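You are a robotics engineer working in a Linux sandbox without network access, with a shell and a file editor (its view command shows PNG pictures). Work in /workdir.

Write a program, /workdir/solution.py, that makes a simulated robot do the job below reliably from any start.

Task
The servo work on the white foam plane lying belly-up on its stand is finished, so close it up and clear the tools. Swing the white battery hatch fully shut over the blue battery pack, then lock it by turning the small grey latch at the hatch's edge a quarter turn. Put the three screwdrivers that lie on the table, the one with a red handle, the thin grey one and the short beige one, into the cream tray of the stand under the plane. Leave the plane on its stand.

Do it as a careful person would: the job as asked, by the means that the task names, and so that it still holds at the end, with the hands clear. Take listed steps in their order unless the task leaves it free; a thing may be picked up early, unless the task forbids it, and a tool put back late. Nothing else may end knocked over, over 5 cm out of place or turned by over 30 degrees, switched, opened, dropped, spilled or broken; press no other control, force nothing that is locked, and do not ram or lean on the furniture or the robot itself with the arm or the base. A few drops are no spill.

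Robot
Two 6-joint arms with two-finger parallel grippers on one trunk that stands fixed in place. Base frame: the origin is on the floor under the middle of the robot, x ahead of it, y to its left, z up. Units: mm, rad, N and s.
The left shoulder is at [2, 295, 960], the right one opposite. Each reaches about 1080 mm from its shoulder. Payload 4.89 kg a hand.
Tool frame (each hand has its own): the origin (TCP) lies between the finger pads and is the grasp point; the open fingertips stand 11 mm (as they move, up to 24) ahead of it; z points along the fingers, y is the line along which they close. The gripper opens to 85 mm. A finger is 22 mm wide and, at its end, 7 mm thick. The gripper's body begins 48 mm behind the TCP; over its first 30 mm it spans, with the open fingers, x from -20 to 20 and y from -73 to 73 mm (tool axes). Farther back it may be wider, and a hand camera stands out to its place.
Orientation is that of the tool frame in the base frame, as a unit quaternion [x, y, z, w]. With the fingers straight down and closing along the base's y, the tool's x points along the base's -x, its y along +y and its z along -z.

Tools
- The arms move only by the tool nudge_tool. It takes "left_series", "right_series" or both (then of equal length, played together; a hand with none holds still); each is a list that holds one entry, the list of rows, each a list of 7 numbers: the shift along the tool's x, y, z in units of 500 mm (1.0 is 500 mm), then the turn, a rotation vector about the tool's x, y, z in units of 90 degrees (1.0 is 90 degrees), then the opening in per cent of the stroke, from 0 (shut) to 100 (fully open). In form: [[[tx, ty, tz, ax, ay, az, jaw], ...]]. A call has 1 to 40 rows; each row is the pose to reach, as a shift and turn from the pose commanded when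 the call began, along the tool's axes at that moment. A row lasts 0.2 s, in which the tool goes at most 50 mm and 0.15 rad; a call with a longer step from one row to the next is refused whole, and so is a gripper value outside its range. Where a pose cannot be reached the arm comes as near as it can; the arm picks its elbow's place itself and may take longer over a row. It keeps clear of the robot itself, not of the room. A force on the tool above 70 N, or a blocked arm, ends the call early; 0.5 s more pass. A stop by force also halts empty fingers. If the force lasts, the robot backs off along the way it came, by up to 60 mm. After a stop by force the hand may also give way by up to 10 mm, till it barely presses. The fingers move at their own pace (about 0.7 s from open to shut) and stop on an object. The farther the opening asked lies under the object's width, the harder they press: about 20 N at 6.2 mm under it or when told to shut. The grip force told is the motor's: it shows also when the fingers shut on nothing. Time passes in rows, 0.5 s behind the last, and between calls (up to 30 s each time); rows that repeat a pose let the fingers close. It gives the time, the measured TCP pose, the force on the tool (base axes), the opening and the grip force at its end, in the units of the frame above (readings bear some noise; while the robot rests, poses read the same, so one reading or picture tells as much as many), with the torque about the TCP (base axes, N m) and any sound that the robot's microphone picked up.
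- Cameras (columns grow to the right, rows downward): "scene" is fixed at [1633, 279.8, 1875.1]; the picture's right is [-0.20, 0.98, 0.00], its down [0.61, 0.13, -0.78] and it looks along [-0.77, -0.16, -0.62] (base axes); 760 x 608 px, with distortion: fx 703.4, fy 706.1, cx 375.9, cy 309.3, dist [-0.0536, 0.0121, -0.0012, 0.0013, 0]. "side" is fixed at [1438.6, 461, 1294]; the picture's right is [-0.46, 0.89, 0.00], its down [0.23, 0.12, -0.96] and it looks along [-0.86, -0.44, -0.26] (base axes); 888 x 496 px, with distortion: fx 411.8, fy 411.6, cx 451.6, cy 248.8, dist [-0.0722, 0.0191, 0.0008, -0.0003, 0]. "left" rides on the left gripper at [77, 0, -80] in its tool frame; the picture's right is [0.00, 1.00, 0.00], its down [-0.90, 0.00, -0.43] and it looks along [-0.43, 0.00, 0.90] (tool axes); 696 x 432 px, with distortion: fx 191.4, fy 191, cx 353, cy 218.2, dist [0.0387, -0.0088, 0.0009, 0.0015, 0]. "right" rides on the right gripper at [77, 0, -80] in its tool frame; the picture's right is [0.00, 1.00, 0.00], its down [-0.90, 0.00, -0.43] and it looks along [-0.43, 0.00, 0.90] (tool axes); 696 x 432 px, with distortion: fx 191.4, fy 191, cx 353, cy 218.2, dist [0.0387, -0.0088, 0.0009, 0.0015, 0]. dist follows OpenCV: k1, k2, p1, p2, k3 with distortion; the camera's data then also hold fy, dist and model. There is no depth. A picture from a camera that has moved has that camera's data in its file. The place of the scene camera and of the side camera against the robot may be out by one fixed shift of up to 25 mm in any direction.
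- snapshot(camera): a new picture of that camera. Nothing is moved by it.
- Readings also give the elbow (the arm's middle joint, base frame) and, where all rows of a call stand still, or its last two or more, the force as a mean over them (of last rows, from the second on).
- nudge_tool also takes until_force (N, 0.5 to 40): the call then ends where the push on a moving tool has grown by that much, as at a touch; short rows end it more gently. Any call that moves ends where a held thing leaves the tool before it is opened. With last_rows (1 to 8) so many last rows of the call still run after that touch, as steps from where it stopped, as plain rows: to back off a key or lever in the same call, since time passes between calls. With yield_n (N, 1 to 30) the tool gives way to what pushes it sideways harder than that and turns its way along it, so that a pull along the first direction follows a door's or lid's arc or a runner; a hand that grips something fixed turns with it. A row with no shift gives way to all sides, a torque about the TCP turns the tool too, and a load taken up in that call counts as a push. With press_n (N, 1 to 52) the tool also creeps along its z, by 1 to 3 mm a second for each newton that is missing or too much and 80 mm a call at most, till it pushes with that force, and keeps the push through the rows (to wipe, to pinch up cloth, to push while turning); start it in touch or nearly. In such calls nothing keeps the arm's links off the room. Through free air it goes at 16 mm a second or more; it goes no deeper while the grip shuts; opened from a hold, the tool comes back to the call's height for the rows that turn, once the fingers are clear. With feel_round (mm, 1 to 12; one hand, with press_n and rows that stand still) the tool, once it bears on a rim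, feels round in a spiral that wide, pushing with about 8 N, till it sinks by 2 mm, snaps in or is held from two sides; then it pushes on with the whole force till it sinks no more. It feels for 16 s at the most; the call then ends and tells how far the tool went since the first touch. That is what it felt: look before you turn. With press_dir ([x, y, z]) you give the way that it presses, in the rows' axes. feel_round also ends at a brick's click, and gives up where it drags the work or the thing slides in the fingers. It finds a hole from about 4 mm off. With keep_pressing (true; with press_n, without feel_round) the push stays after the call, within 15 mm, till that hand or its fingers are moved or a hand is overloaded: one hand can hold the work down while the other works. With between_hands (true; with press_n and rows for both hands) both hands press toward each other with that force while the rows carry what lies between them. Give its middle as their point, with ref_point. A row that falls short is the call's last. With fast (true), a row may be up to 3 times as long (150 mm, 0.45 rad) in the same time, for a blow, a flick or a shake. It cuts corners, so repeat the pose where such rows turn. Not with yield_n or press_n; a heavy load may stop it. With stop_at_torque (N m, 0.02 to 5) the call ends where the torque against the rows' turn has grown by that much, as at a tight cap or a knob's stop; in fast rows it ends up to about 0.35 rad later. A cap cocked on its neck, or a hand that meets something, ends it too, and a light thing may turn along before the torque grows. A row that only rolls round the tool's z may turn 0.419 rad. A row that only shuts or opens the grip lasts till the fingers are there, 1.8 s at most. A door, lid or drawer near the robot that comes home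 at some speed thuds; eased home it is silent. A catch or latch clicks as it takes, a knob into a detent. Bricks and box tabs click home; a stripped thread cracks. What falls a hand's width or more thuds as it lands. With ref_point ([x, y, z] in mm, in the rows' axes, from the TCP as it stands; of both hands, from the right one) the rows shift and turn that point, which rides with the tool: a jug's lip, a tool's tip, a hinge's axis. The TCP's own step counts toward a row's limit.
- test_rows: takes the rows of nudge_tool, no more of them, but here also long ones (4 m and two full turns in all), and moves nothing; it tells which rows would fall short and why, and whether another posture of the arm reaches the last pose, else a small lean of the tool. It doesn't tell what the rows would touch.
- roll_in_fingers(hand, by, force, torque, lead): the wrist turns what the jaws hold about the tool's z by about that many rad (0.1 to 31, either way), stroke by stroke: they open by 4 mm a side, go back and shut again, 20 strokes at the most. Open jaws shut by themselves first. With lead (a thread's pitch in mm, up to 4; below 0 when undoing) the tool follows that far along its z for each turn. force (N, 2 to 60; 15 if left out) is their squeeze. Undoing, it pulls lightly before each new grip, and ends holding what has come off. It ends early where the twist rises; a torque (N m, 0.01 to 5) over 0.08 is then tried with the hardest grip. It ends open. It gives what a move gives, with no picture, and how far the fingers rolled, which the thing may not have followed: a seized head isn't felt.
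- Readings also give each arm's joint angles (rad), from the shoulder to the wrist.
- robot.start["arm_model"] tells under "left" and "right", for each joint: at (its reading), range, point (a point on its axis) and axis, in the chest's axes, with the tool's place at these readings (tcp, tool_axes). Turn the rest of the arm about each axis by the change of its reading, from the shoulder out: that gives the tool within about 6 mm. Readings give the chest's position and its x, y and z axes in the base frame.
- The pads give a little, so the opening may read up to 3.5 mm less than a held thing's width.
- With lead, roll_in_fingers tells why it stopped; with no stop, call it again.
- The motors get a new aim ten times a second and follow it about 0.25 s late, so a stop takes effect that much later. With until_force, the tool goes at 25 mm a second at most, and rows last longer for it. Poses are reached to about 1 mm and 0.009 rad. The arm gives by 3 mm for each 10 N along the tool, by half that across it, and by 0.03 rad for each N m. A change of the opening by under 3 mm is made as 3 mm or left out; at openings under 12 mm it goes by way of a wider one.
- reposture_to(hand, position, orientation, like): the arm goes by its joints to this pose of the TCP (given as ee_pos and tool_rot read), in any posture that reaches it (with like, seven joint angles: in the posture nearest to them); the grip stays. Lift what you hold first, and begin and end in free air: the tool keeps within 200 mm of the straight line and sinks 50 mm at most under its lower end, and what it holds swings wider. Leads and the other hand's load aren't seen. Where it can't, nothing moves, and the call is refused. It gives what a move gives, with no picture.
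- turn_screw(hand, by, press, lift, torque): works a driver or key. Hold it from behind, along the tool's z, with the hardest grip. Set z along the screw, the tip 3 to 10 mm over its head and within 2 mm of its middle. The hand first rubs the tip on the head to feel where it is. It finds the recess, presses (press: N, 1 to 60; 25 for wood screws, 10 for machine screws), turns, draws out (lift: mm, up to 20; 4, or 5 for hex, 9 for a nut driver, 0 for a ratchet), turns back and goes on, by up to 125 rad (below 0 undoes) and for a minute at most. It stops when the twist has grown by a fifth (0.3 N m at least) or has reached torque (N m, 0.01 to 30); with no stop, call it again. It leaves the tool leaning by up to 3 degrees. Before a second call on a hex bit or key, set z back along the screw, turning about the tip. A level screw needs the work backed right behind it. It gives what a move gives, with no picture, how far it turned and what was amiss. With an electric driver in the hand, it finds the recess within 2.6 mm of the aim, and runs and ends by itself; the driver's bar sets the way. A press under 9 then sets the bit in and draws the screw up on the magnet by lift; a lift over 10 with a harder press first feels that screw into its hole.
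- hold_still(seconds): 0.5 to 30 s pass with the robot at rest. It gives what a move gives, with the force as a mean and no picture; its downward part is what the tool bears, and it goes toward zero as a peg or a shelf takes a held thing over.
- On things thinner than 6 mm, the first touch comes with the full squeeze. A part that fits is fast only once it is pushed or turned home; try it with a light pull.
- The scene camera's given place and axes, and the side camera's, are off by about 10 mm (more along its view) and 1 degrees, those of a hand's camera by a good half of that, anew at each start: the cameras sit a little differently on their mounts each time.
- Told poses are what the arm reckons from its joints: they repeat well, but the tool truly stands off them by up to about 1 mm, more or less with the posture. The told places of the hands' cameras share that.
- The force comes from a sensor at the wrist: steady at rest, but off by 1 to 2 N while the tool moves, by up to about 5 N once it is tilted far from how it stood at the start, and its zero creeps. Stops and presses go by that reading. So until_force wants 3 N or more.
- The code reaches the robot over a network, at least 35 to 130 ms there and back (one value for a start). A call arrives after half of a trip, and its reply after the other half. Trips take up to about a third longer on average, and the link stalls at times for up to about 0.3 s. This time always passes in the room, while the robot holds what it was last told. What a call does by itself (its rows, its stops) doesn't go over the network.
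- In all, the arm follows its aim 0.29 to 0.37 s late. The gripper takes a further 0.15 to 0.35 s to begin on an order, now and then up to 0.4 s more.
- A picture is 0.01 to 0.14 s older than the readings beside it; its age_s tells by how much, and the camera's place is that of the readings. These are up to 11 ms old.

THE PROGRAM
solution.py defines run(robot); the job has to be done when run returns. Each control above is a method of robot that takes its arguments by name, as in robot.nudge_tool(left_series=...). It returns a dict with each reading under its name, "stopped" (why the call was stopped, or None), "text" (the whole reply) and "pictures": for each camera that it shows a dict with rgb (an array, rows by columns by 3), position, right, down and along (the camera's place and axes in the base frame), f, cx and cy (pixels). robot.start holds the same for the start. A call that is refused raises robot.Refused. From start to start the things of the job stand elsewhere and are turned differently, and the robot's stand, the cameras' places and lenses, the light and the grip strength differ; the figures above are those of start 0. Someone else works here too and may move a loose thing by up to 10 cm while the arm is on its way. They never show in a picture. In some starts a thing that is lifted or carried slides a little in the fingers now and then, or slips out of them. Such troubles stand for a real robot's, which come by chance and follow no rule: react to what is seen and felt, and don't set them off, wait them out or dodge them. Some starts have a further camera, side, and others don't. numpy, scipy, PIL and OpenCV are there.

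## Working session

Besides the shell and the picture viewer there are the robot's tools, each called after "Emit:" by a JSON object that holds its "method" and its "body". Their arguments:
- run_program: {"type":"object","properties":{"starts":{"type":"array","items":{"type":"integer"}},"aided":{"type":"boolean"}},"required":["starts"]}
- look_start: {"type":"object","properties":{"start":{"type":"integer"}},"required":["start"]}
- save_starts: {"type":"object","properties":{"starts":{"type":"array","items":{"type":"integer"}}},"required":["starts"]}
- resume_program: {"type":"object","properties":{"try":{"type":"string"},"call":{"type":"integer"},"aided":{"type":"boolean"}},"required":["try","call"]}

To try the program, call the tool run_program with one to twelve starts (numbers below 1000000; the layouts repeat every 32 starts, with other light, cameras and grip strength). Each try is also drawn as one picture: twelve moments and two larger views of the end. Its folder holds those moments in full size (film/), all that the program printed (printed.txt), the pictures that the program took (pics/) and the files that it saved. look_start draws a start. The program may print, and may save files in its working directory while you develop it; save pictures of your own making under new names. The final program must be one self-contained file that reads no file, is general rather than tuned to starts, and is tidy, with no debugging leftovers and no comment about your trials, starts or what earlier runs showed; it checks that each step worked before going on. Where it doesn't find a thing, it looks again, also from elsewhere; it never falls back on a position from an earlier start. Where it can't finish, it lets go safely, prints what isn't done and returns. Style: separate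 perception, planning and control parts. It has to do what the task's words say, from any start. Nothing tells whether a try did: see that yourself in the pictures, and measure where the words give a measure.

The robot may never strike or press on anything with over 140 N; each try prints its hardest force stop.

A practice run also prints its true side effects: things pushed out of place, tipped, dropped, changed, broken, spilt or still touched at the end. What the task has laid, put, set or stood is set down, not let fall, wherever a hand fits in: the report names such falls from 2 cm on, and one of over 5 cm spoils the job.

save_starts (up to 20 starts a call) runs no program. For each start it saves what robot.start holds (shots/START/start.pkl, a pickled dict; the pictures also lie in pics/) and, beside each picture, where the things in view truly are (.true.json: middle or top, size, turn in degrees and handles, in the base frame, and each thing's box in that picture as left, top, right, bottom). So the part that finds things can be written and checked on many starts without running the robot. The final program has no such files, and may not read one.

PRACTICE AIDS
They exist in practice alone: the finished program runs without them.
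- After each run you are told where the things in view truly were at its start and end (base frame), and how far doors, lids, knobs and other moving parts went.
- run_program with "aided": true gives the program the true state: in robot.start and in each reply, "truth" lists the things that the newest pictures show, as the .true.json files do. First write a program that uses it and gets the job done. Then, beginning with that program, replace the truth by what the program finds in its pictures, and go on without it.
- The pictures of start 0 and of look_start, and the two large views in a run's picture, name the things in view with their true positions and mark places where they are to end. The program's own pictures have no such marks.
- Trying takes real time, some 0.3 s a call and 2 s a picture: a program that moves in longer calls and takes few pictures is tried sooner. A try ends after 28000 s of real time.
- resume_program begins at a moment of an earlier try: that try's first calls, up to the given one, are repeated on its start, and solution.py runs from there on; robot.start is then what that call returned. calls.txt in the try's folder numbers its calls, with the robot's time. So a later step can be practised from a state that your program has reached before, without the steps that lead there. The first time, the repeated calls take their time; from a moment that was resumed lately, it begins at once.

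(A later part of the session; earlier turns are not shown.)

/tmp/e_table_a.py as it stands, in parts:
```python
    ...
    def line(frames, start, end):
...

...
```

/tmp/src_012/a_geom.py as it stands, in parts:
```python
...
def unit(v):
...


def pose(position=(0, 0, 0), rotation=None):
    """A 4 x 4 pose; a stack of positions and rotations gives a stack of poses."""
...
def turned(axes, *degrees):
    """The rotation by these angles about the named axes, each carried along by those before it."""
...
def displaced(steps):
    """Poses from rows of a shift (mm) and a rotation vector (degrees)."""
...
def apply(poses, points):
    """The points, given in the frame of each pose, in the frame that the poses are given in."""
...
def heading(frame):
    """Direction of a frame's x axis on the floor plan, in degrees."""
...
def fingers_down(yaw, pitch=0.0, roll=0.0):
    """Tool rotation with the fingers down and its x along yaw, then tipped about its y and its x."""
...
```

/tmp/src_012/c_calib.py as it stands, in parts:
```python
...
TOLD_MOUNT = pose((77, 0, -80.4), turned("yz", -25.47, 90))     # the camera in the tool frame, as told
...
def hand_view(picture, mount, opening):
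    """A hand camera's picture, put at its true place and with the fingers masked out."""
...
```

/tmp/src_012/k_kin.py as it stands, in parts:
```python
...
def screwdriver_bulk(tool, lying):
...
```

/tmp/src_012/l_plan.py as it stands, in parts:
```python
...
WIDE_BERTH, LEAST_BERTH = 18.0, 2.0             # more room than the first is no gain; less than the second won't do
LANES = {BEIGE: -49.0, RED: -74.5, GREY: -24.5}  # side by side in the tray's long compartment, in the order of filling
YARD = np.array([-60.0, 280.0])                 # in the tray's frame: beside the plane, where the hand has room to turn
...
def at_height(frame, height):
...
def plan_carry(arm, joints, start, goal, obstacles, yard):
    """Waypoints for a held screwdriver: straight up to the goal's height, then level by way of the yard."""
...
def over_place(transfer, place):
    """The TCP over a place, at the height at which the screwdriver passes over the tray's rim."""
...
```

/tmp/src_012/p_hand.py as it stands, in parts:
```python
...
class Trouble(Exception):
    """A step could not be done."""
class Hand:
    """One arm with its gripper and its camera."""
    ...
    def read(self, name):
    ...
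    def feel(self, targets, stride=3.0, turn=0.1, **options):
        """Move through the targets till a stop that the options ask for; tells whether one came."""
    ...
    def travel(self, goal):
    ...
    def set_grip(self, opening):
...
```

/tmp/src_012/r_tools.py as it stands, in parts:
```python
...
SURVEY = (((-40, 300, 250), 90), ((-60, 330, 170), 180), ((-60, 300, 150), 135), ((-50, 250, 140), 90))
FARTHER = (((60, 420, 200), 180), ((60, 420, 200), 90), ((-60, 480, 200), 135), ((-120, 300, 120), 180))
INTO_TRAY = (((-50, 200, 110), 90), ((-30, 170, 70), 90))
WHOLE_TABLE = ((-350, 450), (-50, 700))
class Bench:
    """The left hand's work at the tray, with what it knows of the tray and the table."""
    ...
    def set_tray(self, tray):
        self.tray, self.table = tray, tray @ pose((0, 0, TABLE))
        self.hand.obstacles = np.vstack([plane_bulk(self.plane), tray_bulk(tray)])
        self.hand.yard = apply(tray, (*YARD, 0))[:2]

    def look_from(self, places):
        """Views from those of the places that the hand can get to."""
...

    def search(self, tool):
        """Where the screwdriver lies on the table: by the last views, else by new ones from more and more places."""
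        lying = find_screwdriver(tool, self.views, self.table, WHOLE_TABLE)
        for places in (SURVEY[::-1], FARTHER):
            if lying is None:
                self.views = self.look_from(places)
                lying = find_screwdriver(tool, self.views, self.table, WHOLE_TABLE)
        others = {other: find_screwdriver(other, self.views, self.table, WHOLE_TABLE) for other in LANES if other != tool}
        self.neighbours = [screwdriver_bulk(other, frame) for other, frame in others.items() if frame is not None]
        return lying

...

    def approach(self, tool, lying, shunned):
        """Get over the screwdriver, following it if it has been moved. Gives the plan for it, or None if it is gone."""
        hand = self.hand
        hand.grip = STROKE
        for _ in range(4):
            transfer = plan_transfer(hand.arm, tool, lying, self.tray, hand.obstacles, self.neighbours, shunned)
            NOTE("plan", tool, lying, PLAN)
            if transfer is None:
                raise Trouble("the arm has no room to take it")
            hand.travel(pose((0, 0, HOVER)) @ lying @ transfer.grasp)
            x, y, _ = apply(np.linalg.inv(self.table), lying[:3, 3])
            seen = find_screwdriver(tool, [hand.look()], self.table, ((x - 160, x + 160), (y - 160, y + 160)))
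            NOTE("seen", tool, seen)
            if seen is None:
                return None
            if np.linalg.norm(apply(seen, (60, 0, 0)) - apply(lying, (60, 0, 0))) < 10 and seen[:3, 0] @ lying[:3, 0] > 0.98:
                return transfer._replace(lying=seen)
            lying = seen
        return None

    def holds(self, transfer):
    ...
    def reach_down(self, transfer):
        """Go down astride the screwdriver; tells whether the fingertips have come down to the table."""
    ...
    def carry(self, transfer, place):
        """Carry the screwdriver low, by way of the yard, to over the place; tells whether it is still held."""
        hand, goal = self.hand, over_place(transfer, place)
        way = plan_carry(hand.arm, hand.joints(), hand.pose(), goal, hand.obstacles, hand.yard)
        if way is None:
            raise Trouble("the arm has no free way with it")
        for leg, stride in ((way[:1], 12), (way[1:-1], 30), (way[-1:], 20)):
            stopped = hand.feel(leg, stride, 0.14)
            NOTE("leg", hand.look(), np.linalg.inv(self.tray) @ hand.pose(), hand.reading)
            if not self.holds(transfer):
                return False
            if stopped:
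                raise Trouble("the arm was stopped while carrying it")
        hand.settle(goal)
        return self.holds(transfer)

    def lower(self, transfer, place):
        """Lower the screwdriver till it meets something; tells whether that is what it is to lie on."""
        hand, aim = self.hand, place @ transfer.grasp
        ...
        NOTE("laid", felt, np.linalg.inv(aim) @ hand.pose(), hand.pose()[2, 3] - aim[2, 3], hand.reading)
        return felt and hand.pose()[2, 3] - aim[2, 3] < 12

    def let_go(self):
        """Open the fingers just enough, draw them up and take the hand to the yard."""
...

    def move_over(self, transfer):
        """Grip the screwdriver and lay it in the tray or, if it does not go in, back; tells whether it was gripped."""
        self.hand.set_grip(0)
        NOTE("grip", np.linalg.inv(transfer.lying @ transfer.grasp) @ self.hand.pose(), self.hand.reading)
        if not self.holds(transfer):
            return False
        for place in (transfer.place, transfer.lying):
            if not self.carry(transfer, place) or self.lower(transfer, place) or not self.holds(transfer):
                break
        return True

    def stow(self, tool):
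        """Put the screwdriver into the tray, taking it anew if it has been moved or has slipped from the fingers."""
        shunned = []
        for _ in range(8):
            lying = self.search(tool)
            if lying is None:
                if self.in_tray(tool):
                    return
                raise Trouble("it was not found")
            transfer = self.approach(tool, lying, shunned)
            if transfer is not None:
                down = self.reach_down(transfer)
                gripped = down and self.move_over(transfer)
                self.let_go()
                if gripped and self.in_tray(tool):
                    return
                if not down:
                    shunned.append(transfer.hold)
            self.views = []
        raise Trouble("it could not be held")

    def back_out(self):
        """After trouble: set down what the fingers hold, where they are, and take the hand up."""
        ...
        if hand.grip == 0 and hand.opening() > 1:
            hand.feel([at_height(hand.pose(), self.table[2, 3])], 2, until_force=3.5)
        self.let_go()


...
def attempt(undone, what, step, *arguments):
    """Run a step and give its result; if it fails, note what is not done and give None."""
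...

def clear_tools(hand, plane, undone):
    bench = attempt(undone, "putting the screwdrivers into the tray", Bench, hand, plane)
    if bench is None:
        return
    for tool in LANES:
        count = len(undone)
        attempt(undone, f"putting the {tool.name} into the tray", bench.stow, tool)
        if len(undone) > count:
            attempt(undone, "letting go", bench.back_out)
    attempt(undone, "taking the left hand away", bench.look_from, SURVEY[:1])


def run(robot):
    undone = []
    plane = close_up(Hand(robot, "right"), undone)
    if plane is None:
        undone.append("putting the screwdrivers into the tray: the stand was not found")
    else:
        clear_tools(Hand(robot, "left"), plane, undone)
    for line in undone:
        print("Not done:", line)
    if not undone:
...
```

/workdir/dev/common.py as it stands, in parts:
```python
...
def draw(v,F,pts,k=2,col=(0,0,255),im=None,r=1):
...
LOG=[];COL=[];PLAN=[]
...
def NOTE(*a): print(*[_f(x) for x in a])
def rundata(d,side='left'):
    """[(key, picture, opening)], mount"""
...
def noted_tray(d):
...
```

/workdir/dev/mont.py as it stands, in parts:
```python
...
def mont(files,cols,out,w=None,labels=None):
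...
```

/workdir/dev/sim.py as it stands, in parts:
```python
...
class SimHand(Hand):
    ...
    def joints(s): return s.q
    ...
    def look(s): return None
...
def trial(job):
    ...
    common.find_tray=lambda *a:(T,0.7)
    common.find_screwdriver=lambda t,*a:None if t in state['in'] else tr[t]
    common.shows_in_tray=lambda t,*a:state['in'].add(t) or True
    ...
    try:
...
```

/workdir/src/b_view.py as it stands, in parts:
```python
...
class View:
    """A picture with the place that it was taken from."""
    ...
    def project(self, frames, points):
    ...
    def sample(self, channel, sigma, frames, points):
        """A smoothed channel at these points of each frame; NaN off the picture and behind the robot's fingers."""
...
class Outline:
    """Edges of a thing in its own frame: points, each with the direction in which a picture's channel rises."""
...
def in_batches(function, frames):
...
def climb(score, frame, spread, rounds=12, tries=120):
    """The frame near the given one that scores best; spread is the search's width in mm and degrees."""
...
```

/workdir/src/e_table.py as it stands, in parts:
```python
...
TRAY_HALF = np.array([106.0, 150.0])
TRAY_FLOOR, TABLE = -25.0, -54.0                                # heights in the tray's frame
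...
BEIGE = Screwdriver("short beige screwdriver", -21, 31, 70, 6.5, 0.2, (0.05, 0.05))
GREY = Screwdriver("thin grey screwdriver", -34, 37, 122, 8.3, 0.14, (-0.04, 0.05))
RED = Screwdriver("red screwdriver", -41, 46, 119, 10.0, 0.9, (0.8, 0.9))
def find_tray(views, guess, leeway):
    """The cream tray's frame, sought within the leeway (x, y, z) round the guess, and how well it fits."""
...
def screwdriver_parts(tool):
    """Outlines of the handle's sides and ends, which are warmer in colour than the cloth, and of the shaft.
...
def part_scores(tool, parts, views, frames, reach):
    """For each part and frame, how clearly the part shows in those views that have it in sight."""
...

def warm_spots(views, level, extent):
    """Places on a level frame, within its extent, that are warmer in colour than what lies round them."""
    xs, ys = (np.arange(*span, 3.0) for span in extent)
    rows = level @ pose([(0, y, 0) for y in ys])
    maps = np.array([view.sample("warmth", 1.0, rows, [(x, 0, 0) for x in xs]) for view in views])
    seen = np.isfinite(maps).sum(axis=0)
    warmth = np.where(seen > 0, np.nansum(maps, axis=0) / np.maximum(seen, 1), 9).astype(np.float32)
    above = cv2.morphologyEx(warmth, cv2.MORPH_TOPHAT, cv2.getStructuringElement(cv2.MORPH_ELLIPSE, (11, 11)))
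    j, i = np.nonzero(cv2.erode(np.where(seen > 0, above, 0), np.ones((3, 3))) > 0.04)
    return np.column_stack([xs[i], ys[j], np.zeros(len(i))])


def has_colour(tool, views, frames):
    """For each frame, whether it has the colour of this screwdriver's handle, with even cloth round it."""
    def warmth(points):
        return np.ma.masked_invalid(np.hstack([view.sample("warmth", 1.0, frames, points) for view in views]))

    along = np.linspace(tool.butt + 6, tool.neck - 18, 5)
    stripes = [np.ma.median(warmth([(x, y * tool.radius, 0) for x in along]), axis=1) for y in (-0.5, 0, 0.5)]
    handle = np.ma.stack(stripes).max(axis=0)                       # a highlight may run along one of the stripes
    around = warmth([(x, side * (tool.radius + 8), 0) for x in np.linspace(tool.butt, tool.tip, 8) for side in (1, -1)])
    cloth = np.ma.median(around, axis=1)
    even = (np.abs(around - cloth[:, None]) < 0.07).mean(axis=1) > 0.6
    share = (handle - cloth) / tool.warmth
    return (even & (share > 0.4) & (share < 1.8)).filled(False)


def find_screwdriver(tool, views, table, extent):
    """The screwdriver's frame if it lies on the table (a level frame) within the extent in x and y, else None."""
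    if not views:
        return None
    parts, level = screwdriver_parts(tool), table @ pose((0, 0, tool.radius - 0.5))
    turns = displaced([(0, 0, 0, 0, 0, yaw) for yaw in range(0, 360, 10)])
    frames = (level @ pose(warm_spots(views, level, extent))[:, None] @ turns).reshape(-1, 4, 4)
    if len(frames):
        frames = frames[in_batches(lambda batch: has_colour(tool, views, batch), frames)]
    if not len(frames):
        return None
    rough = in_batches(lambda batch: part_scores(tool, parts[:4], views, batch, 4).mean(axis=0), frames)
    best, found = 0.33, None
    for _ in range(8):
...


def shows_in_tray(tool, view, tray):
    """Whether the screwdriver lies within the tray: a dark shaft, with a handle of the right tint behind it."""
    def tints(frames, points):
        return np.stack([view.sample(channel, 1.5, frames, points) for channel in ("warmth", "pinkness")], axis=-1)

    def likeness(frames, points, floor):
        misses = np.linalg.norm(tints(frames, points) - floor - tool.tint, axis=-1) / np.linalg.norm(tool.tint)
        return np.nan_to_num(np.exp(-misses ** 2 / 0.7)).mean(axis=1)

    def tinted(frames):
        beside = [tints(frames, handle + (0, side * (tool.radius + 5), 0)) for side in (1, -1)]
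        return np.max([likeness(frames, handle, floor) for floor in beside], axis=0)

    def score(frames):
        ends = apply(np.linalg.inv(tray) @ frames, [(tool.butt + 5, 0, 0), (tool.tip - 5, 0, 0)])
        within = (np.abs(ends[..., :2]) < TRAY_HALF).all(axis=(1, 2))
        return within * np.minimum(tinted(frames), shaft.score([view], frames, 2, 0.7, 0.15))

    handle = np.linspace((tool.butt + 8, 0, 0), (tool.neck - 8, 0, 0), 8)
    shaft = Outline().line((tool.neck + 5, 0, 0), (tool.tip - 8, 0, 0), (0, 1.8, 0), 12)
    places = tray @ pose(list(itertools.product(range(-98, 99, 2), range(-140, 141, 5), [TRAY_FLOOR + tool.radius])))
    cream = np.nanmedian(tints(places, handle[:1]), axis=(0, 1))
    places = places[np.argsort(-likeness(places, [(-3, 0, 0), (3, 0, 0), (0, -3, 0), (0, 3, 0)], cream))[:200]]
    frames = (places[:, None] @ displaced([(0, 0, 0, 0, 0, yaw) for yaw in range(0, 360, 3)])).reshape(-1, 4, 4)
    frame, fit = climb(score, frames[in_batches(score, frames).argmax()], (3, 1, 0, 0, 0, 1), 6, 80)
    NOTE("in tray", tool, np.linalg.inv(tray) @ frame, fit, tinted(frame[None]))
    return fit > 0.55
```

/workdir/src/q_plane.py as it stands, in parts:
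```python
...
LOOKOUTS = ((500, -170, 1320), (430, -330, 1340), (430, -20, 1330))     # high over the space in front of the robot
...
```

```bash
cd /workdir && python3 - <<'EOF'
s=open('src/e_table.py').read()
s=s[:s.index('def shows_in_tray')]+'''def shows_in_tray(tool, view, tray):
    """Whether the screwdriver lies within the tray: a dark shaft, and a handle darker than the floor and of the right tint."""
    def tints(frames, points):
        return np.stack([view.sample(channel, 1.5, frames, points) for channel in ("warmth", "pinkness")], axis=-1)

    def likeness(frames, points):
        misses = np.linalg.norm(tints(frames, points) - cream - tool.tint, axis=-1) / np.linalg.norm(tool.tint)
        return np.nan_to_num(np.exp(-misses ** 2 / 0.7)).mean(axis=1)

    def darkness(frames):
        floor = np.maximum(*(view.sample("light", 0.7, frames, rod + (0, y, 0)) for y in (-6, 6))).mean(axis=1)
        flanks = np.maximum(*(view.sample("light", 0.7, frames, handle + (0, y * tool.radius, 0)) for y in (-0.7, 0.7)))
        return np.nan_to_num(np.tanh((floor - flanks.mean(axis=1)) / 0.08))

    def score(frames):
        ends = apply(np.linalg.inv(tray) @ frames, [(tool.butt + 5, 0, 0), (tool.tip - 5, 0, 0)])
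        within = (np.abs(ends[..., :2]) < TRAY_HALF).all(axis=(1, 2))
        return within * np.min([likeness(frames, handle), darkness(frames), shaft.score([view], frames, 2, 0.7, 0.15)], axis=0)

    handle = np.linspace((tool.butt + 8, 0, 0), (tool.neck - 12, 0, 0), 8)
    rod = np.linspace((tool.neck + 5, 0, 0), (tool.tip - 8, 0, 0), 2)
    shaft = Outline().line(*rod, (0, 1.8, 0), 12)
    places = tray @ pose(list(itertools.product(range(-98, 99, 2), range(-140, 141, 5), [TRAY_FLOOR + tool.radius])))
    cream = np.nanmedian(tints(places, handle[:1]), axis=(0, 1))
    places = places[np.argsort(-likeness(places, [(-3, 0, 0), (3, 0, 0), (0, -3, 0), (0, 3, 0)]))[:200]]
    frames = (places[:, None] @ displaced([(0, 0, 0, 0, 0, yaw) for yaw in range(0, 360, 3)])).reshape(-1, 4, 4)
    frame, fit = climb(score, frames[in_batches(score, frames).argmax()], (3, 1, 0, 0, 0, 1), 6, 80)
    NOTE("in tray", tool, np.linalg.inv(tray) @ frame, fit, np.r_[likeness(frame[None], handle), darkness(frame[None])])
    return fit > 0.58
'''
open('src/e_table.py','w').write(s)
EOF
OMP_NUM_THREADS=1 python3 dev/traystat.py
```

```text
short beige screwdriver at lane: [0.78, 0.8, 0.8, 0.8, 0.81, 0.81, 0.81, 0.81, 0.82, 0.83, 0.84, 0.85, 0.85, 0.85] 56
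   T ('012_start34', 136) (0.78, [-49, 99], array([0.78, 0.99]))
   T ('010_start33', 126) (0.8, [-43, 100], array([0.8 , 0.96]))
   T ('012_start45', 151) (0.8, [-41, 99], array([0.8 , 0.91]))
   F ('012_start43', 110) (0.78, [-56, 115], array([0.8, 1. ]))
   F ('012_start44', 137) (0.66, [-74, 28], array([0.66, 0.66]))
   F ('012_start44', 83) (0.62, [-74, 29], array([0.62, 0.68]))
   F ('012_start44', 56) (0.61, [2, -26], array([0.61, 0.89]))
red screwdriver at lane: [0.69, 0.72, 0.73, 0.76, 0.76, 0.77, 0.78, 0.79, 0.79, 0.8, 0.83, 0.84, 0.84, 0.85] 42
   T ('010_start33', 126) (0.69, [-75, 97], array([0.92, 1.  ]))
   T ('010_start33', 150) (0.72, [-75, 96], array([0.92, 1.  ]))
   T ('012_start46', 135) (0.73, [-75, 95], array([0.93, 1.  ]))
   F ('010_start37', 85) (0.28, [-50, 105], array([0.28, 0.88]))
   F ('010_start40', 85) (0.28, [-51, 104], array([0.28, 0.92]))
   F ('010_start40', 121) (0.28, [-56, 105], array([0.28, 0.98]))
   F ('010_start60', 82) (0.28, [-48, 105], array([0.28, 0.89]))
thin grey screwdriver at lane: [0.75, 0.76, 0.78, 0.8, 0.83, 0.84, 0.85, 0.86, 0.87, 0.88, 0.88, 0.88, 0.89, 0.89] 18
   T ('012_start46', 135) (0.75, [-26, 102], array([0.92, 0.96]))
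   T ('010_start33', 150) (0.76, [-23, 102], array([0.92, 0.94]))
   T ('010_start39', 128) (0.78, [-25, 103], array([0.95, 0.97]))
   F ('012_start44', 139) (0.51, [72, 138], array([0.51, 0.77]))
   F ('012_start38', 156) (0.5, [75, 139], array([0.5 , 0.93]))
   F ('010_start32', 119) (0.49, [59, 138], array([0.51, 0.63]))
   F ('012_start44', 56) (0.48, [56, 135], array([0.49, 0.7 ]))
```

```bash
cd /workdir && python3 - <<'EOF'
def sub(p,a,b):
    s=open(p).read(); assert s.count(a)==1,(p,a,s.count(a)); open(p,'w').write(s.replace(a,b))
sub('src/e_table.py','shaft.score([view], frames, 2, 0.7, 0.15)], axis=0)','shaft.score([view], frames, 2, 0.7, 0.12)], axis=0)')
sub('src/e_table.py','return fit > 0.58','return fit > 0.68')
sub('src/e_table.py','''    frames = (level @ pose(warm_spots(views, level, extent))[:, None] @ turns).reshape(-1, 4, 4)
''','''    spots = warm_spots(views, level, extent)
    spots = spots[(np.abs(spots[:, :2]) > TRAY_HALF).any(axis=1)]
    frames = (level @ pose(spots)[:, None] @ turns).reshape(-1, 4, 4)
''')
sub('src/e_table.py','''def find_screwdriver(tool, views, table, extent):
    """The screwdriver's frame if it lies on the table (a level frame) within the extent in x and y, else None."""''','''def find_screwdriver(tool, views, tray, extent):
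    """The screwdriver's frame if it lies on the table, within the extent in the tray's x and y, else None."""''')
sub('src/e_table.py','table @ pose((0, 0, tool.radius - 0.5))','tray @ pose((0, 0, TABLE + tool.radius - 0.5))')
sub('src/l_plan.py','LANES = {BEIGE: -49.0, RED: -74.5, GREY: -24.5}','LANES = {BEIGE: -49.0, GREY: -24.5, RED: -74.5}')
p='src/r_tools.py'
sub(p,'''        self.tray, self.table = tray, tray @ pose((0, 0, TABLE))
''','''        self.tray = tray
''')
s=open(p).read()
a=s.index('    def search(self, tool):'); b=s.index('    def approach(')
s=s[:a]+'''    def survey(self, places):
        """Look the table over anew, and follow the tray if it has been moved."""
        self.views = self.look_from(places)
        if len(self.views) > 2:
            tray, fit = find_tray(self.views, self.tray, (108, 108, 0))
            NOTE("tray again", np.linalg.inv(self.tray) @ tray, fit)
            if fit > 0.45 and np.linalg.norm(tray[:3, 3] - self.tray[:3, 3]) > 8:
                self.set_tray(tray)

    def on_table(self):
        """The screwdrivers that the last views show on the table, with their frames."""
        frames = {tool: find_screwdriver(tool, self.views, self.tray, WHOLE_TABLE) for tool in LANES}
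        return {tool: frame for tool, frame in frames.items() if frame is not None}

    def search(self, tool):
        """Where the screwdriver lies on the table: by the last views, else by new ones from more and more places."""
        found = self.on_table()
        for places in (SURVEY[::-1], FARTHER):
            if tool not in found:
                self.survey(places)
                found = self.on_table()
        self.neighbours = [screwdriver_bulk(other, frame) for other, frame in found.items() if other != tool]
        return found.get(tool)

    def in_tray(self, tool):
        return any(shows_in_tray(tool, view, self.tray) for place in INTO_TRAY for view in self.look_from([place]))

'''+s[b:]
open(p,'w').write(s)
sub(p,'''apply(np.linalg.inv(self.table), lying[:3, 3])''','''apply(np.linalg.inv(self.tray), lying[:3, 3])''')
sub(p,'''[hand.look()], self.table,''','''[hand.look()], self.tray,''')
sub(p,'''(way[1:-1], 30), (way[-1:], 20)''','''(way[1:-1], 15), (way[-1:], 15)''')
sub(p,'''hand.pose()[2, 3] - aim[2, 3] < 12''','''hand.pose()[2, 3] - aim[2, 3] < 16''')
s=open(p).read()
a=s.index('    def move_over('); b=s.index('    def back_out(')
s=s[:a]+'''    def move_over(self, transfer):
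        """Grip the screwdriver and lay it in the tray or, if it does not go in, back; tells whether it went in."""
        self.hand.set_grip(0)
        NOTE("grip", np.linalg.inv(transfer.lying @ transfer.grasp) @ self.hand.pose(), self.hand.reading)
        if self.holds(transfer) and self.carry(transfer, transfer.place) and self.lower(transfer, transfer.place):
            return True
        if self.holds(transfer) and self.carry(transfer, transfer.lying):
            self.lower(transfer, transfer.lying)
        return False

    def stow(self, tool):
        """Put the screwdriver into the tray, taking it anew if it has been moved or has slipped from the fingers."""
        shunned = []
        for _ in range(8):
            lying = self.search(tool)
            if lying is None:
                if self.in_tray(tool):
                    return
                raise Trouble("it was not found")
            transfer = self.approach(tool, lying, shunned)
            if transfer is not None:
                down = self.reach_down(transfer)
                laid = down and self.move_over(transfer)
                self.let_go()
                if laid and self.in_tray(tool):
                    return
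                if not down:
                    shunned.append(transfer.hold)
            self.views = []
        raise Trouble("it could not be held")

'''+s[b:]
a=s.index('def clear_tools('); b=s.index('def run(')
s=s[:a]+'''def clear_tools(hand, plane, undone):
    """Put each screwdriver into the tray; then look the table over, and see to any that still lies there."""
    bench = attempt(undone, "putting the screwdrivers into the tray", Bench, hand, plane)
    if bench is None:
        return
    left, troubles = list(LANES), {}
    for _ in range(2):
        for tool in left:
            troubles[tool] = []
            attempt(troubles[tool], f"putting the {tool.name} into the tray", bench.stow, tool)
            if troubles[tool]:
                attempt(troubles[tool], "letting go", bench.back_out)
        attempt(undone, "taking the left hand away", bench.survey, SURVEY[::-1])
        left = list(bench.on_table())
        if not left:
            break
    for tool, lines in troubles.items():
        undone += lines or [f"the {tool.name} still lies on the table"] * (tool in left)


'''+s[b:]
open(p,'w').write(s)
sub(p,'at_height(hand.pose(), self.table[2, 3])','at_height(hand.pose(), self.tray[2, 3] + TABLE)')
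EOF
sed -i "s/    common.find_screwdriver=lambda t,\*a:None if t in state\['in'\] else tr\[t\]/&/" dev/sim.py
cat > dev/drop.py <<'EOF'
# dev only: lets go of each screwdriver once, at a given tray y on the last leg; skips the hatch
DROPS={BEIGE:185,GREY:225,RED:200}
_carry=Bench.carry
def carry(self,transfer,place):
    tool=[t for t in LANES if abs(2*t.radius-transfer.hold.width)<0.1]
    y=DROPS.pop(tool[0],None) if tool else None
    if y is None: return _carry(self,transfer,place)
    hand=self.hand; goal=over_place(transfer,place)
    way=plan_carry(hand.arm,hand.joints(),hand.pose(),goal,hand.obstacles,hand.yard)
    hand.feel(way[:-1],25,0.14)
    g=np.linalg.inv(self.tray)@goal; g[1,3]=y
    hand.feel([self.tray@g],15,0.14); hand.set_grip(40); hand.set_grip(0); NOTE('DROPPED',tool[0],y)
    return False
Bench.carry=carry
def run(robot):
    t={x['name']:x for x in robot.start['truth']}; c=t['hatch latch']['pivot'] if 'hatch latch' in t else None
    sh=(-35.4,35.4,0) if t['parts tray']['centre'][0]<720 else (0,0,0)
    _y=unit([43,248,6]); _x=unit([0.984,-0.1735,-0.047]); _z=unit(np.cross(_x,_y)); _x=np.cross(_y,_z)
    plane=pose(sh)@pose([649.3,-89,1126],np.c_[_x,_y,_z])
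    h=Hand(robot,'right'); h.travel(pose(LOOKOUTS[1],fingers_down(180)))
    undone=[]; clear_tools(Hand(robot,'left'),plane,undone); print(undone)
EOF
python3 dev/build.py dev/note.py dev/drop.py; OMP_NUM_THREADS=1 python3 dev/sim.py | awk '{print $1,$(NF-2),$(NF-1)} /FAIL/{print}' | tr '\n' ';'
```

```text
0 13.9 5;1 13.8 5;2 13.9 5;3 13.7 0;4 13.9 5;5 13.9 5;6 13.9 5;7 13.8 5;8 13.8 5;9 13.8 5;10 13.8 5;11 13.9 5;12 13.9 7;13 7.5 5;14 14.7 8;15 13.9 5;16 13.9 5;17 13.8 5;18 13.9 5;19 13.9 5;20 13.9 5;21 13.9 5;22 14.7 8;23 13.9 5;24 13.9 5;25 13.9 5;26 7.7 5;27 13.9 5;28 13.9 5;29 13.9 5;30 14.6 0;31 13.9 5;
```

Emit:
{"method": "run_program", "body": {"starts": [0], "aided": true}}

```text
start 0: the program ran to its end; ended at 306 s after 148 calls; force stops 0; side effects: flat screwdriver was let fall 3 cm into its place; picture: runs/014_start0/film.png
truly, at the start (base frame, mm): battery hatch middle [721.0, -140.0, 1166.0], turned to 80.0 degrees (shut 0.0, open 165.0); hatch latch middle [650.0, -86.0, 1131.0], turned to 90.0 degrees (shut 0.0, open 90.0); flat screwdriver middle [758.0, 361.0, 770.0], turned 117.0 degrees; parts tray middle [741.0, -72.0, 797.0], turned 168.0 degrees; fine screwdriver middle [716.0, 232.0, 768.0], turned 135.0 degrees; pocket screwdriver middle [640.0, 166.0, 766.0], turned 135.0 degrees; left main wheel middle [603.0, -210.0, 1194.0], turned to -0.2 degrees (shut 0.0, open 360.0); elevator link adjuster middle [246.0, -55.0, 1092.0], turned to 360.0 degrees (shut 0.0, open 1080.0); right main wheel middle [646.0, 38.0, 1200.0], turned to -0.2 degrees (shut 0.0, open 360.0); elevator middle [209.0, -11.0, 1068.0], turned to 3.0 degrees (shut 0.0, open 30.0); rudder link adjuster middle [255.0, 10.0, 1033.0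], turned to -360.0 degrees (shut 0.0, open 1080.0); rudder middle [181.0, -3.0, 976.0], turned to -3.0 degrees (shut 0.0, open 35.0); foam trainer plane middle [589.0, -76.0, 1037.0], turned 170.0 degrees; battery strap middle [692.0, -115.0, 1086.0], its own corners [[696.0, -130.0, 1064.0], [680.0, -127.0, 1065.0], [688.0, -88.0, 1090.0], [704.0, -91.0, 1089.0]], 79% lying open
truly, at the end (base frame, mm): battery hatch middle [721.0, -140.0, 1166.0], turned to 80.0 degrees (shut 0.0, open 165.0); hatch latch middle [650.0, -86.0, 1131.0], turned to 90.0 degrees (shut 0.0, open 90.0); flat screwdriver middle [699.0, 108.0, 807.0], turned -106.0 degrees; parts tray middle [741.0, -72.0, 797.0], turned 168.0 degrees; fine screwdriver middle [726.0, -8.0, 797.0], turned -102.0 degrees; pocket screwdriver middle [686.0, 143.0, 766.0], turned 152.0 degrees; left main wheel middle [603.0, -210.0, 1193.0], turned to -0.2 degrees (shut 0.0, open 360.0); right main wheel middle [646.0, 38.0, 1200.0], turned to -0.2 degrees (shut 0.0, open 360.0); hook-and-loop tab middle [698.0, -79.0, 1087.0], turned 170.0 degrees; elevator trim slider middle [942.0, 111.0, 815.0], slid to 0.0 (shut -9.0, open 9.0); foam trainer plane middle [589.0, -76.0, 1037.0], turned 170.0 degrees; elevator stick middle [960.0, 80.0, 831.0], turned to -0.0 degrees (shut 0.0, open 25.0); battery pack middle [694.0, -108.0, 1074.0], turned 170.0 degrees; servo tester knob middle [890.0, 390.0, 785.0], turned to -120.0 degrees (shut -120.0, open 120.0); servo horn middle [849.0, 424.0, 788.0], turned to -45.0 degrees (shut 0.0, open 60.0); transmitter power switch middle [984.0, 124.0, 814.0], slid to 11.0 (shut 0.0, open 11.0)
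truly, parts that move: battery hatch turns from 0 (shut) to 165 (open) degrees: 80 at the start, 80 to 80 on the way, 80 at the end; hatch latch turns from 0 (shut) to 90 (open) degrees: 90 at the start, 90 to 90 on the way, 90 at the end; left main wheel turns from 0 (shut) to 360 (open) degrees: -0.2 at the start, -0.2 to -0.2 on the way, -0.2 at the end; elevator link adjuster turns from 0 (shut) to 1080 (open) degrees: 360 at the start, 360 to 360 on the way, 360 at the end; right main wheel turns from 0 (shut) to 360 (open) degrees: -0.2 at the start, -0.2 to -0.2 on the way, -0.2 at the end; elevator turns from 0 (shut) to 30 (open) degrees: 3 at the start, 3 to 3 on the way, 3 at the end; rudder link adjuster turns from 0 (shut) to 1080 (open) degrees: -360 at the start, -360 to -360 on the way, -360 at the end; rudder turns from 0 (shut) to 35 (open) degrees: -3 at the start, -3 to -3 on the way, -3 at the end
['putting the short beige screwdriver into the tray: it was not found', 'putting the red screwdriver into the tray: it was not found']
```

```bash
cd /workdir && grep -v '^leg' runs/014_start0/notes.txt | cut -c1-120; cat > dev/t.py <<'EOF'
from common import *
d='runs/014_start0'; L,m=rundata(d); T=noted_tray(d)
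ims=[];lab=[]
for k,p,o in L:
    t=np.linalg.inv(T)@View(p).told@np.linalg.inv(TOLD_MOUNT)
    if np.linalg.norm(t[:3,3]-SURVEY[3][0])<15: ims.append(p['rgb'][90:330,220:480,::-1].copy()); lab.append(k)
print(lab)
mont(ims[1:5],4,'/tmp/m.png',380,lab[1:])
EOF
python3 dev/t.py
```

```text
tray [737.3 -70.6 813.8 yaw -12.1] 0.61 [70.3 -1.9 -78.9 yaw 90.5]
plan beige [655.6 149.8 765.8 yaw 134.7] [0 29.00 0 10 0 0 13.88 13.88]
seen beige [656.8 149.1 765.8 yaw 135.4]
touch True [-0.4 -0.0 1.1 yaw 0.1] t=30.8 F=[-0.2, 0.6, 1.7] open=28.8/0.0 stop= 21 (left): FELT; the co 
grip [-0.1 0.1 -3.2 yaw -0.5] t=34.0 F=[-0.3, 0.3, 2.4] open=13.5/20.2 stop=None 
DROPPED beige 185
tray again [-0.1 1.6 0.0 yaw 0.1] 0.57
tray again [-0.1 2.1 0.0 yaw 0.2] 0.37
in tray beige [2.7 57.9 -18.5 yaw 85.1] 0.31 [0.31 0.34]
in tray beige [3.9 51.9 -18.5 yaw 90.1] 0.33 [0.33 0.39]
plan grey [745.2 202.0 769.5 yaw 134.6] [0 32.60 180 -5 0 0 18.00 18.00]
seen grey [744.9 202.7 769.5 yaw 135.2]
touch True [0.1 -0.6 3.6 yaw 0.1] t=108.6 F=[0.4, 0.0, 1.2] open=32.4/0.0 stop= 22 (left): FELT; the co 
grip [-0.8 0.4 0.5 yaw -0.4] t=112.0 F=[0.2, 0.1, -0.3] open=18.0/19.6 stop=None 
DROPPED grey 225
tray again [0.2 1.0 0.0 yaw 0.1] 0.59
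plan grey [744.6 148.3 768.9 yaw -34.4] [9 25.60 180 -5 0 0 14.39 14.39]
seen grey [746.4 148.0 768.9 yaw -34.8]
  room left 10.10 part 6 t 154.80 
touch True [-1.1 -0.2 2.5 yaw 0.0] t=154.8 F=[0.4, 0.0, 0.8] open=25.5/0.1 stop= 22 (left): FELT; the co 
grip [0.6 -0.3 -0.7 yaw -0.0] t=157.9 F=[0.5, 0.1, -0.3] open=18.0/20.0 stop=None 
laid True [0.1 0.1 -0.0 yaw 0.3] 0.01 t=174.2 F=[0.0, -0.2, 0.9] open=18.0/20.0 stop= 24 (left): FELT; the co 
in tray grey [-25.9 103.2 -16.7 yaw -91.1] 0.89 [0.89 0.99]
plan red [776.3 326.4 771.1 yaw 117.7] [0 36.00 180 -5 0 -4 18.00 18.00]
seen red [775.1 328.1 771.1 yaw 117.3]
touch True [0.1 -0.6 3.5 yaw 0.1] t=199.7 F=[0.4, 0.5, 0.7] open=36.3/0.1 stop= 22 (left): FELT; the co 
grip [-0.6 1.0 0.5 yaw 0.0] t=203.1 F=[0.3, 0.2, 0.0] open=0.0/16.4 stop=None 
tray again [-0.1 1.1 0.0 yaw 0.2] 0.59
plan red [777.5 246.9 770.6 yaw 116.7] [0 36.00 180 -5 0 -4 18.00 18.00]
seen red [776.6 249.0 770.6 yaw 116.3]
touch True [0.5 -0.4 3.1 yaw 0.1] t=242.2 F=[0.1, -0.1, 1.4] open=36.0/0.1 stop= 22 (left): FELT; the co 
grip [-0.2 0.4 -0.3 yaw -0.5] t=245.3 F=[0.5, 0.8, 0.1] open=21.9/20.0 stop=None 
DROPPED red 200
tray again [0.0 1.0 0.0 yaw 0.1] 0.57
tray again [-0.2 1.9 0.0 yaw 0.4] 0.37
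in tray red [-30.1 101.2 -15.0 yaw -87.1] 0.25 [0.25 0.94]
in tray red [-28.8 102.0 -15.0 yaw -88.5] 0.25 [0.25 0.97]
tray again [0.0 0.9 0.0 yaw 0.3] 0.57
[11, 32, 75, 121, 146, 170]
```

View /tmp/m.png

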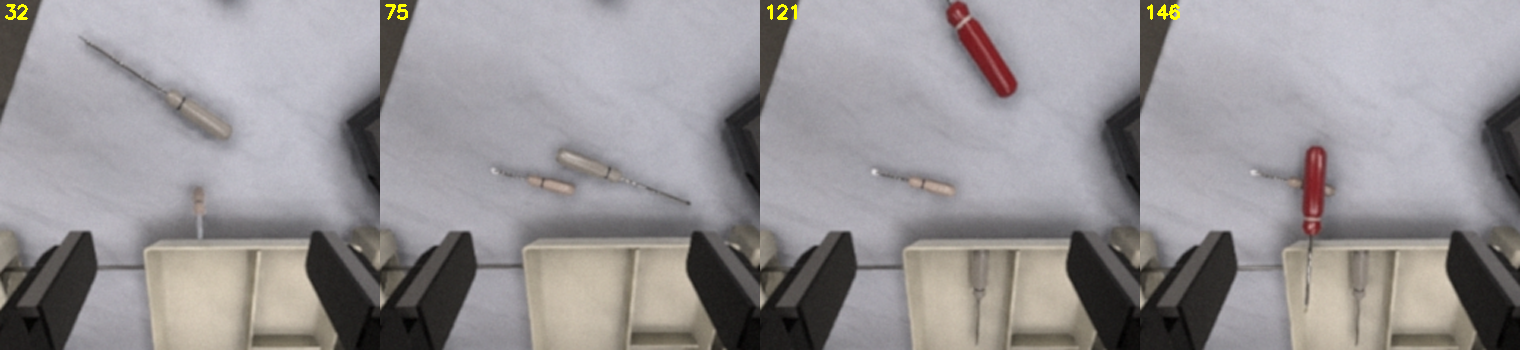

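```bash
cd /workdir && python3 - <<'EOF'
s=open('src/e_table.py').read()
a=s.index('def warm_spots'); b=s.index('def shows_in_tray')
s=s[:a]+'''def warm_spots(views, level, extent):
    """Places on a level frame, within its extent and off the tray, that are warmer in colour than what lies round them."""
    xs, ys = (np.arange(*span, 3.0) for span in extent)
    rows = level @ pose([(0, y, 0) for y in ys])
    maps = np.array([view.sample("warmth", 1.0, rows, [(x, 0, 0) for x in xs]) for view in views])
    seen = np.isfinite(maps).sum(axis=0)
    warmth = np.where(seen > 0, np.nansum(maps, axis=0) / np.maximum(seen, 1), 9).astype(np.float32)
    above = cv2.morphologyEx(warmth, cv2.MORPH_TOPHAT, cv2.getStructuringElement(cv2.MORPH_ELLIPSE, (11, 11)))
    j, i = np.nonzero(cv2.erode(np.where(seen > 0, above, 0), np.ones((3, 3))) > 0.04)
    spots = np.column_stack([xs[i], ys[j], np.zeros(len(i))])
    return spots[(np.abs(spots[:, :2]) > TRAY_HALF).any(axis=1)]


def has_colour(tool, views, frames, end):
    """For each frame, whether it has the colour of this screwdriver's handle, with even cloth round it as far as end."""
    def warmth(points):
        return np.ma.masked_invalid(np.hstack([view.sample("warmth", 1.0, frames, points) for view in views]))

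    along = np.linspace(tool.butt + 6, tool.neck - 18, 5)
    stripes = [np.ma.median(warmth([(x, y * tool.radius, 0) for x in along]), axis=1) for y in (-0.5, 0, 0.5)]
    handle = np.ma.stack(stripes).max(axis=0)                       # a highlight may run along one of the stripes
    around = warmth([(x, side * (tool.radius + 8), 0) for x in np.linspace(tool.butt, end, 8) for side in (1, -1)])
    cloth = np.ma.median(around, axis=1)
    even = (np.abs(around - cloth[:, None]) < 0.07).mean(axis=1) > 0.6
    share = (handle - cloth) / tool.warmth
    return (even & (share > 0.4) & (share < 1.8)).filled(False)


def resting_frames(tool, views, tray, extent, slope):
    """Frames that a screwdriver may have with its tip raised by slope (degrees) and its lower end on the table."""
    rise = -np.sin(np.radians(slope)) * (tool.butt if slope >= 0 else tool.tip)
    level = tray @ pose((0, 0, TABLE + tool.radius - 0.5 + rise))
    turns = np.array([pose(rotation=turned("zy", yaw, -slope)) for yaw in range(0, 360, 10)])
    return (level @ pose(warm_spots(views, level, extent))[:, None] @ turns).reshape(-1, 4, 4)


def find_screwdriver(tool, views, tray, extent, leaning=False):
    """The screwdriver's frame if it lies on the table, within the extent in the tray's x and y, else None.

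    One that is leaning, on the tray or on something else, takes views from several places.
    """
    if not views:
        return None
    slopes, end, spread = ((-15, 15, 30, 45), tool.neck, (3, 2, 4, 0, 5, 4)) if leaning else ((0,), tool.tip, (3, 2, 0, 0, 0, 4))
    parts, frames = screwdriver_parts(tool), np.vstack([resting_frames(tool, views, tray, extent, slope) for slope in slopes])
    if len(frames):
        frames = frames[in_batches(lambda batch: has_colour(tool, views, batch, end), frames)]
    if not len(frames):
        return None
    rough = in_batches(lambda batch: part_scores(tool, parts[:4], views, batch, 4).mean(axis=0), frames)
    best, found = 0.33, None
    for _ in range(8):
        frame = frames[rough.argmax()]
        rough[(np.linalg.norm(frames[:, :3, 3] - frame[:3, 3], axis=1) < 25) & (frames[:, :3, 0] @ frame[:3, 0] > 0.9)] = -1
        frame, _ = climb(lambda f: part_scores(tool, parts, views, f, 2.5).mean(axis=0), frame, spread, 9, 80)
        *handle, root, shaft = part_scores(tool, parts, views, frame[None], 3)[:, 0]
        weakest = min(*handle, max(root, shaft))
        LOG.append((tool.name, frame, part_scores(tool, parts, views, frame[None], 3)[:, 0]))
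        if weakest > best and has_colour(tool, views, frame[None], end)[0]:
            best, found = weakest, frame
    return found


'''+s[b:]
open('src/e_table.py','w').write(s)
EOF
cat > dev/t.py <<'EOF'
from common import *
d='runs/014_start0'; L,m=rundata(d); T=noted_tray(d); ks=[k for k,p,o in L]
for k0 in (32,146):
    i=ks.index(k0); V=[hand_view(p,m,o) for k,p,o in L[i:i+4]]
    for tool in LANES:
        LOG.clear(); t0=time.time(); f=find_screwdriver(tool,V,T,((-260,200),(-50,320)),True)
        print(k0,tool.name,None if f is None else ((np.linalg.inv(T)@f)[:3,3],round(heading(np.linalg.inv(T)@f)),round(np.degrees(np.arcsin(f[2,0])))),round(time.time()-t0,1))
        for l in sorted(LOG,key=lambda l:-l[2][:4].min())[:2]: print('     ',(np.linalg.inv(T)@l[1])[:3,3],round(heading(np.linalg.inv(T)@l[1])),round(np.degrees(np.arcsin(l[1][2,0]))),l[2],has_colour(tool,V,l[1][None],tool.neck))
EOF
python3 dev/t.py
```

```text
32 short beige screwdriver None 1.0
      [140.39 271.24 -19.98] 149 37 [0.92 0.95 0.71 0.82 0.01 0.01] [False]
      [144.7  270.22 -29.16] -173 60 [0.91 0.88 0.69 0.71 0.2  0.2 ] [False]
32 thin grey screwdriver (array([-49.55, 267.97, -42.67]), 147, -2) 0.9
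      [-50.16 268.56 -43.95] -37 0 [0.74 0.78 0.7  0.71 0.08 0.03] [ True]
      [-50.14 268.42 -45.06] -36 2 [0.74 0.78 0.7  0.71 0.07 0.03] [ True]
32 red screwdriver None 0.7
      [138.29 272.72 -15.87] 159 47 [0.49 0.42 0.06 0.07 0.17 0.11] [ True]
      [138.29 272.72 -15.87] 159 47 [0.49 0.42 0.06 0.07 0.17 0.11] [ True]
146 short beige screwdriver None 0.8
      [146.31 271.23 -28.77] -172 60 [0.9  0.88 0.7  0.74 0.2  0.2 ] [False]
      [148.95 268.52 -30.49] 155 34 [0.88 0.9  0.54 0.79 0.08 0.08] [False]
146 thin grey screwdriver None 0.9
      [135.09 272.94 -13.56] 154 43 [0.95 0.98 0.66 0.74 0.06 0.02] [False]
      [149.49 271.17 -30.42] -176 48 [0.89 0.81 0.53 0.66 0.09 0.03] [False]
146 red screwdriver (array([-73.27, 202.43, -23.27]), -95, 28) 0.9
      [-73.27 202.43 -23.27] -95 28 [0.69 0.73 0.61 0.64 0.83 0.83] [ True]
      [-73.39 198.53 -23.27] 85 -27 [0.69 0.65 0.61 0.61 0.04 0.03] [ True]
```

```bash
cd /workdir && cat > dev/t.py <<'EOF'
from common import *
d='runs/014_start0'; L,m=rundata(d); T=noted_tray(d); ks=[k for k,p,o in L]
i=ks.index(32); V=[hand_view(p,m,o) for k,p,o in L[i:i+4]]
tool=BEIGE; parts=screwdriver_parts(tool)
for sl in (0,15,30,45):
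    F=resting_frames(tool,V,T,((-100,0),(150,230)),sl); c=has_colour(tool,V,F,tool.neck) if len(F) else []
    print(sl,len(F),np.sum(c))
for sl in (-30,0,30,45):
    f,s=climb(lambda f: part_scores(tool,parts,V,f,2.5).mean(axis=0),T@pose((-49,188,-38),turned('zy',-90,-sl)),(5,3,5,0,8,5),14,100)
    g=np.linalg.inv(T)@f; print(g[:3,3],round(heading(g)),round(np.degrees(np.arcsin(g[2,0]))),part_scores(tool,parts,V,f[None],3)[:,0],has_colour(tool,V,f[None],tool.neck))
ims=[]
for v in V:
    u,w=v.project(T,np.array([[-49,180,-35.]])); u,w=int(u[0]),int(w[0])
    im=draw(v,f,np.array([[tool.butt,0,0],[tool.neck,0,0],[tool.tip,0,0.]]),4,r=2)
    ims.append(im[4*(w-40):4*(w+40),4*(u-40):4*(u+40)])
mont(ims,4,'/tmp/m.png')
EOF
python3 dev/t.py
```

```text
0 1116 486
15 1044 509
30 1008 567
45 1008 766
[-51.24 189.14 -23.54] -79 -29 [0.59 0.58 0.35 0.28 0.2  0.19] [ True]
[-51.24 187.56 -27.69] -78 -29 [0.6  0.58 0.37 0.25 0.2  0.2 ] [ True]
[-50.09 182.81 -49.36] -74 71 [0.52 0.5  0.05 0.48 0.08 0.07] [ True]
[-48.21 177.52 -50.29] -79 80 [0.54 0.57 0.41 0.4  0.07 0.07] [ True]
```

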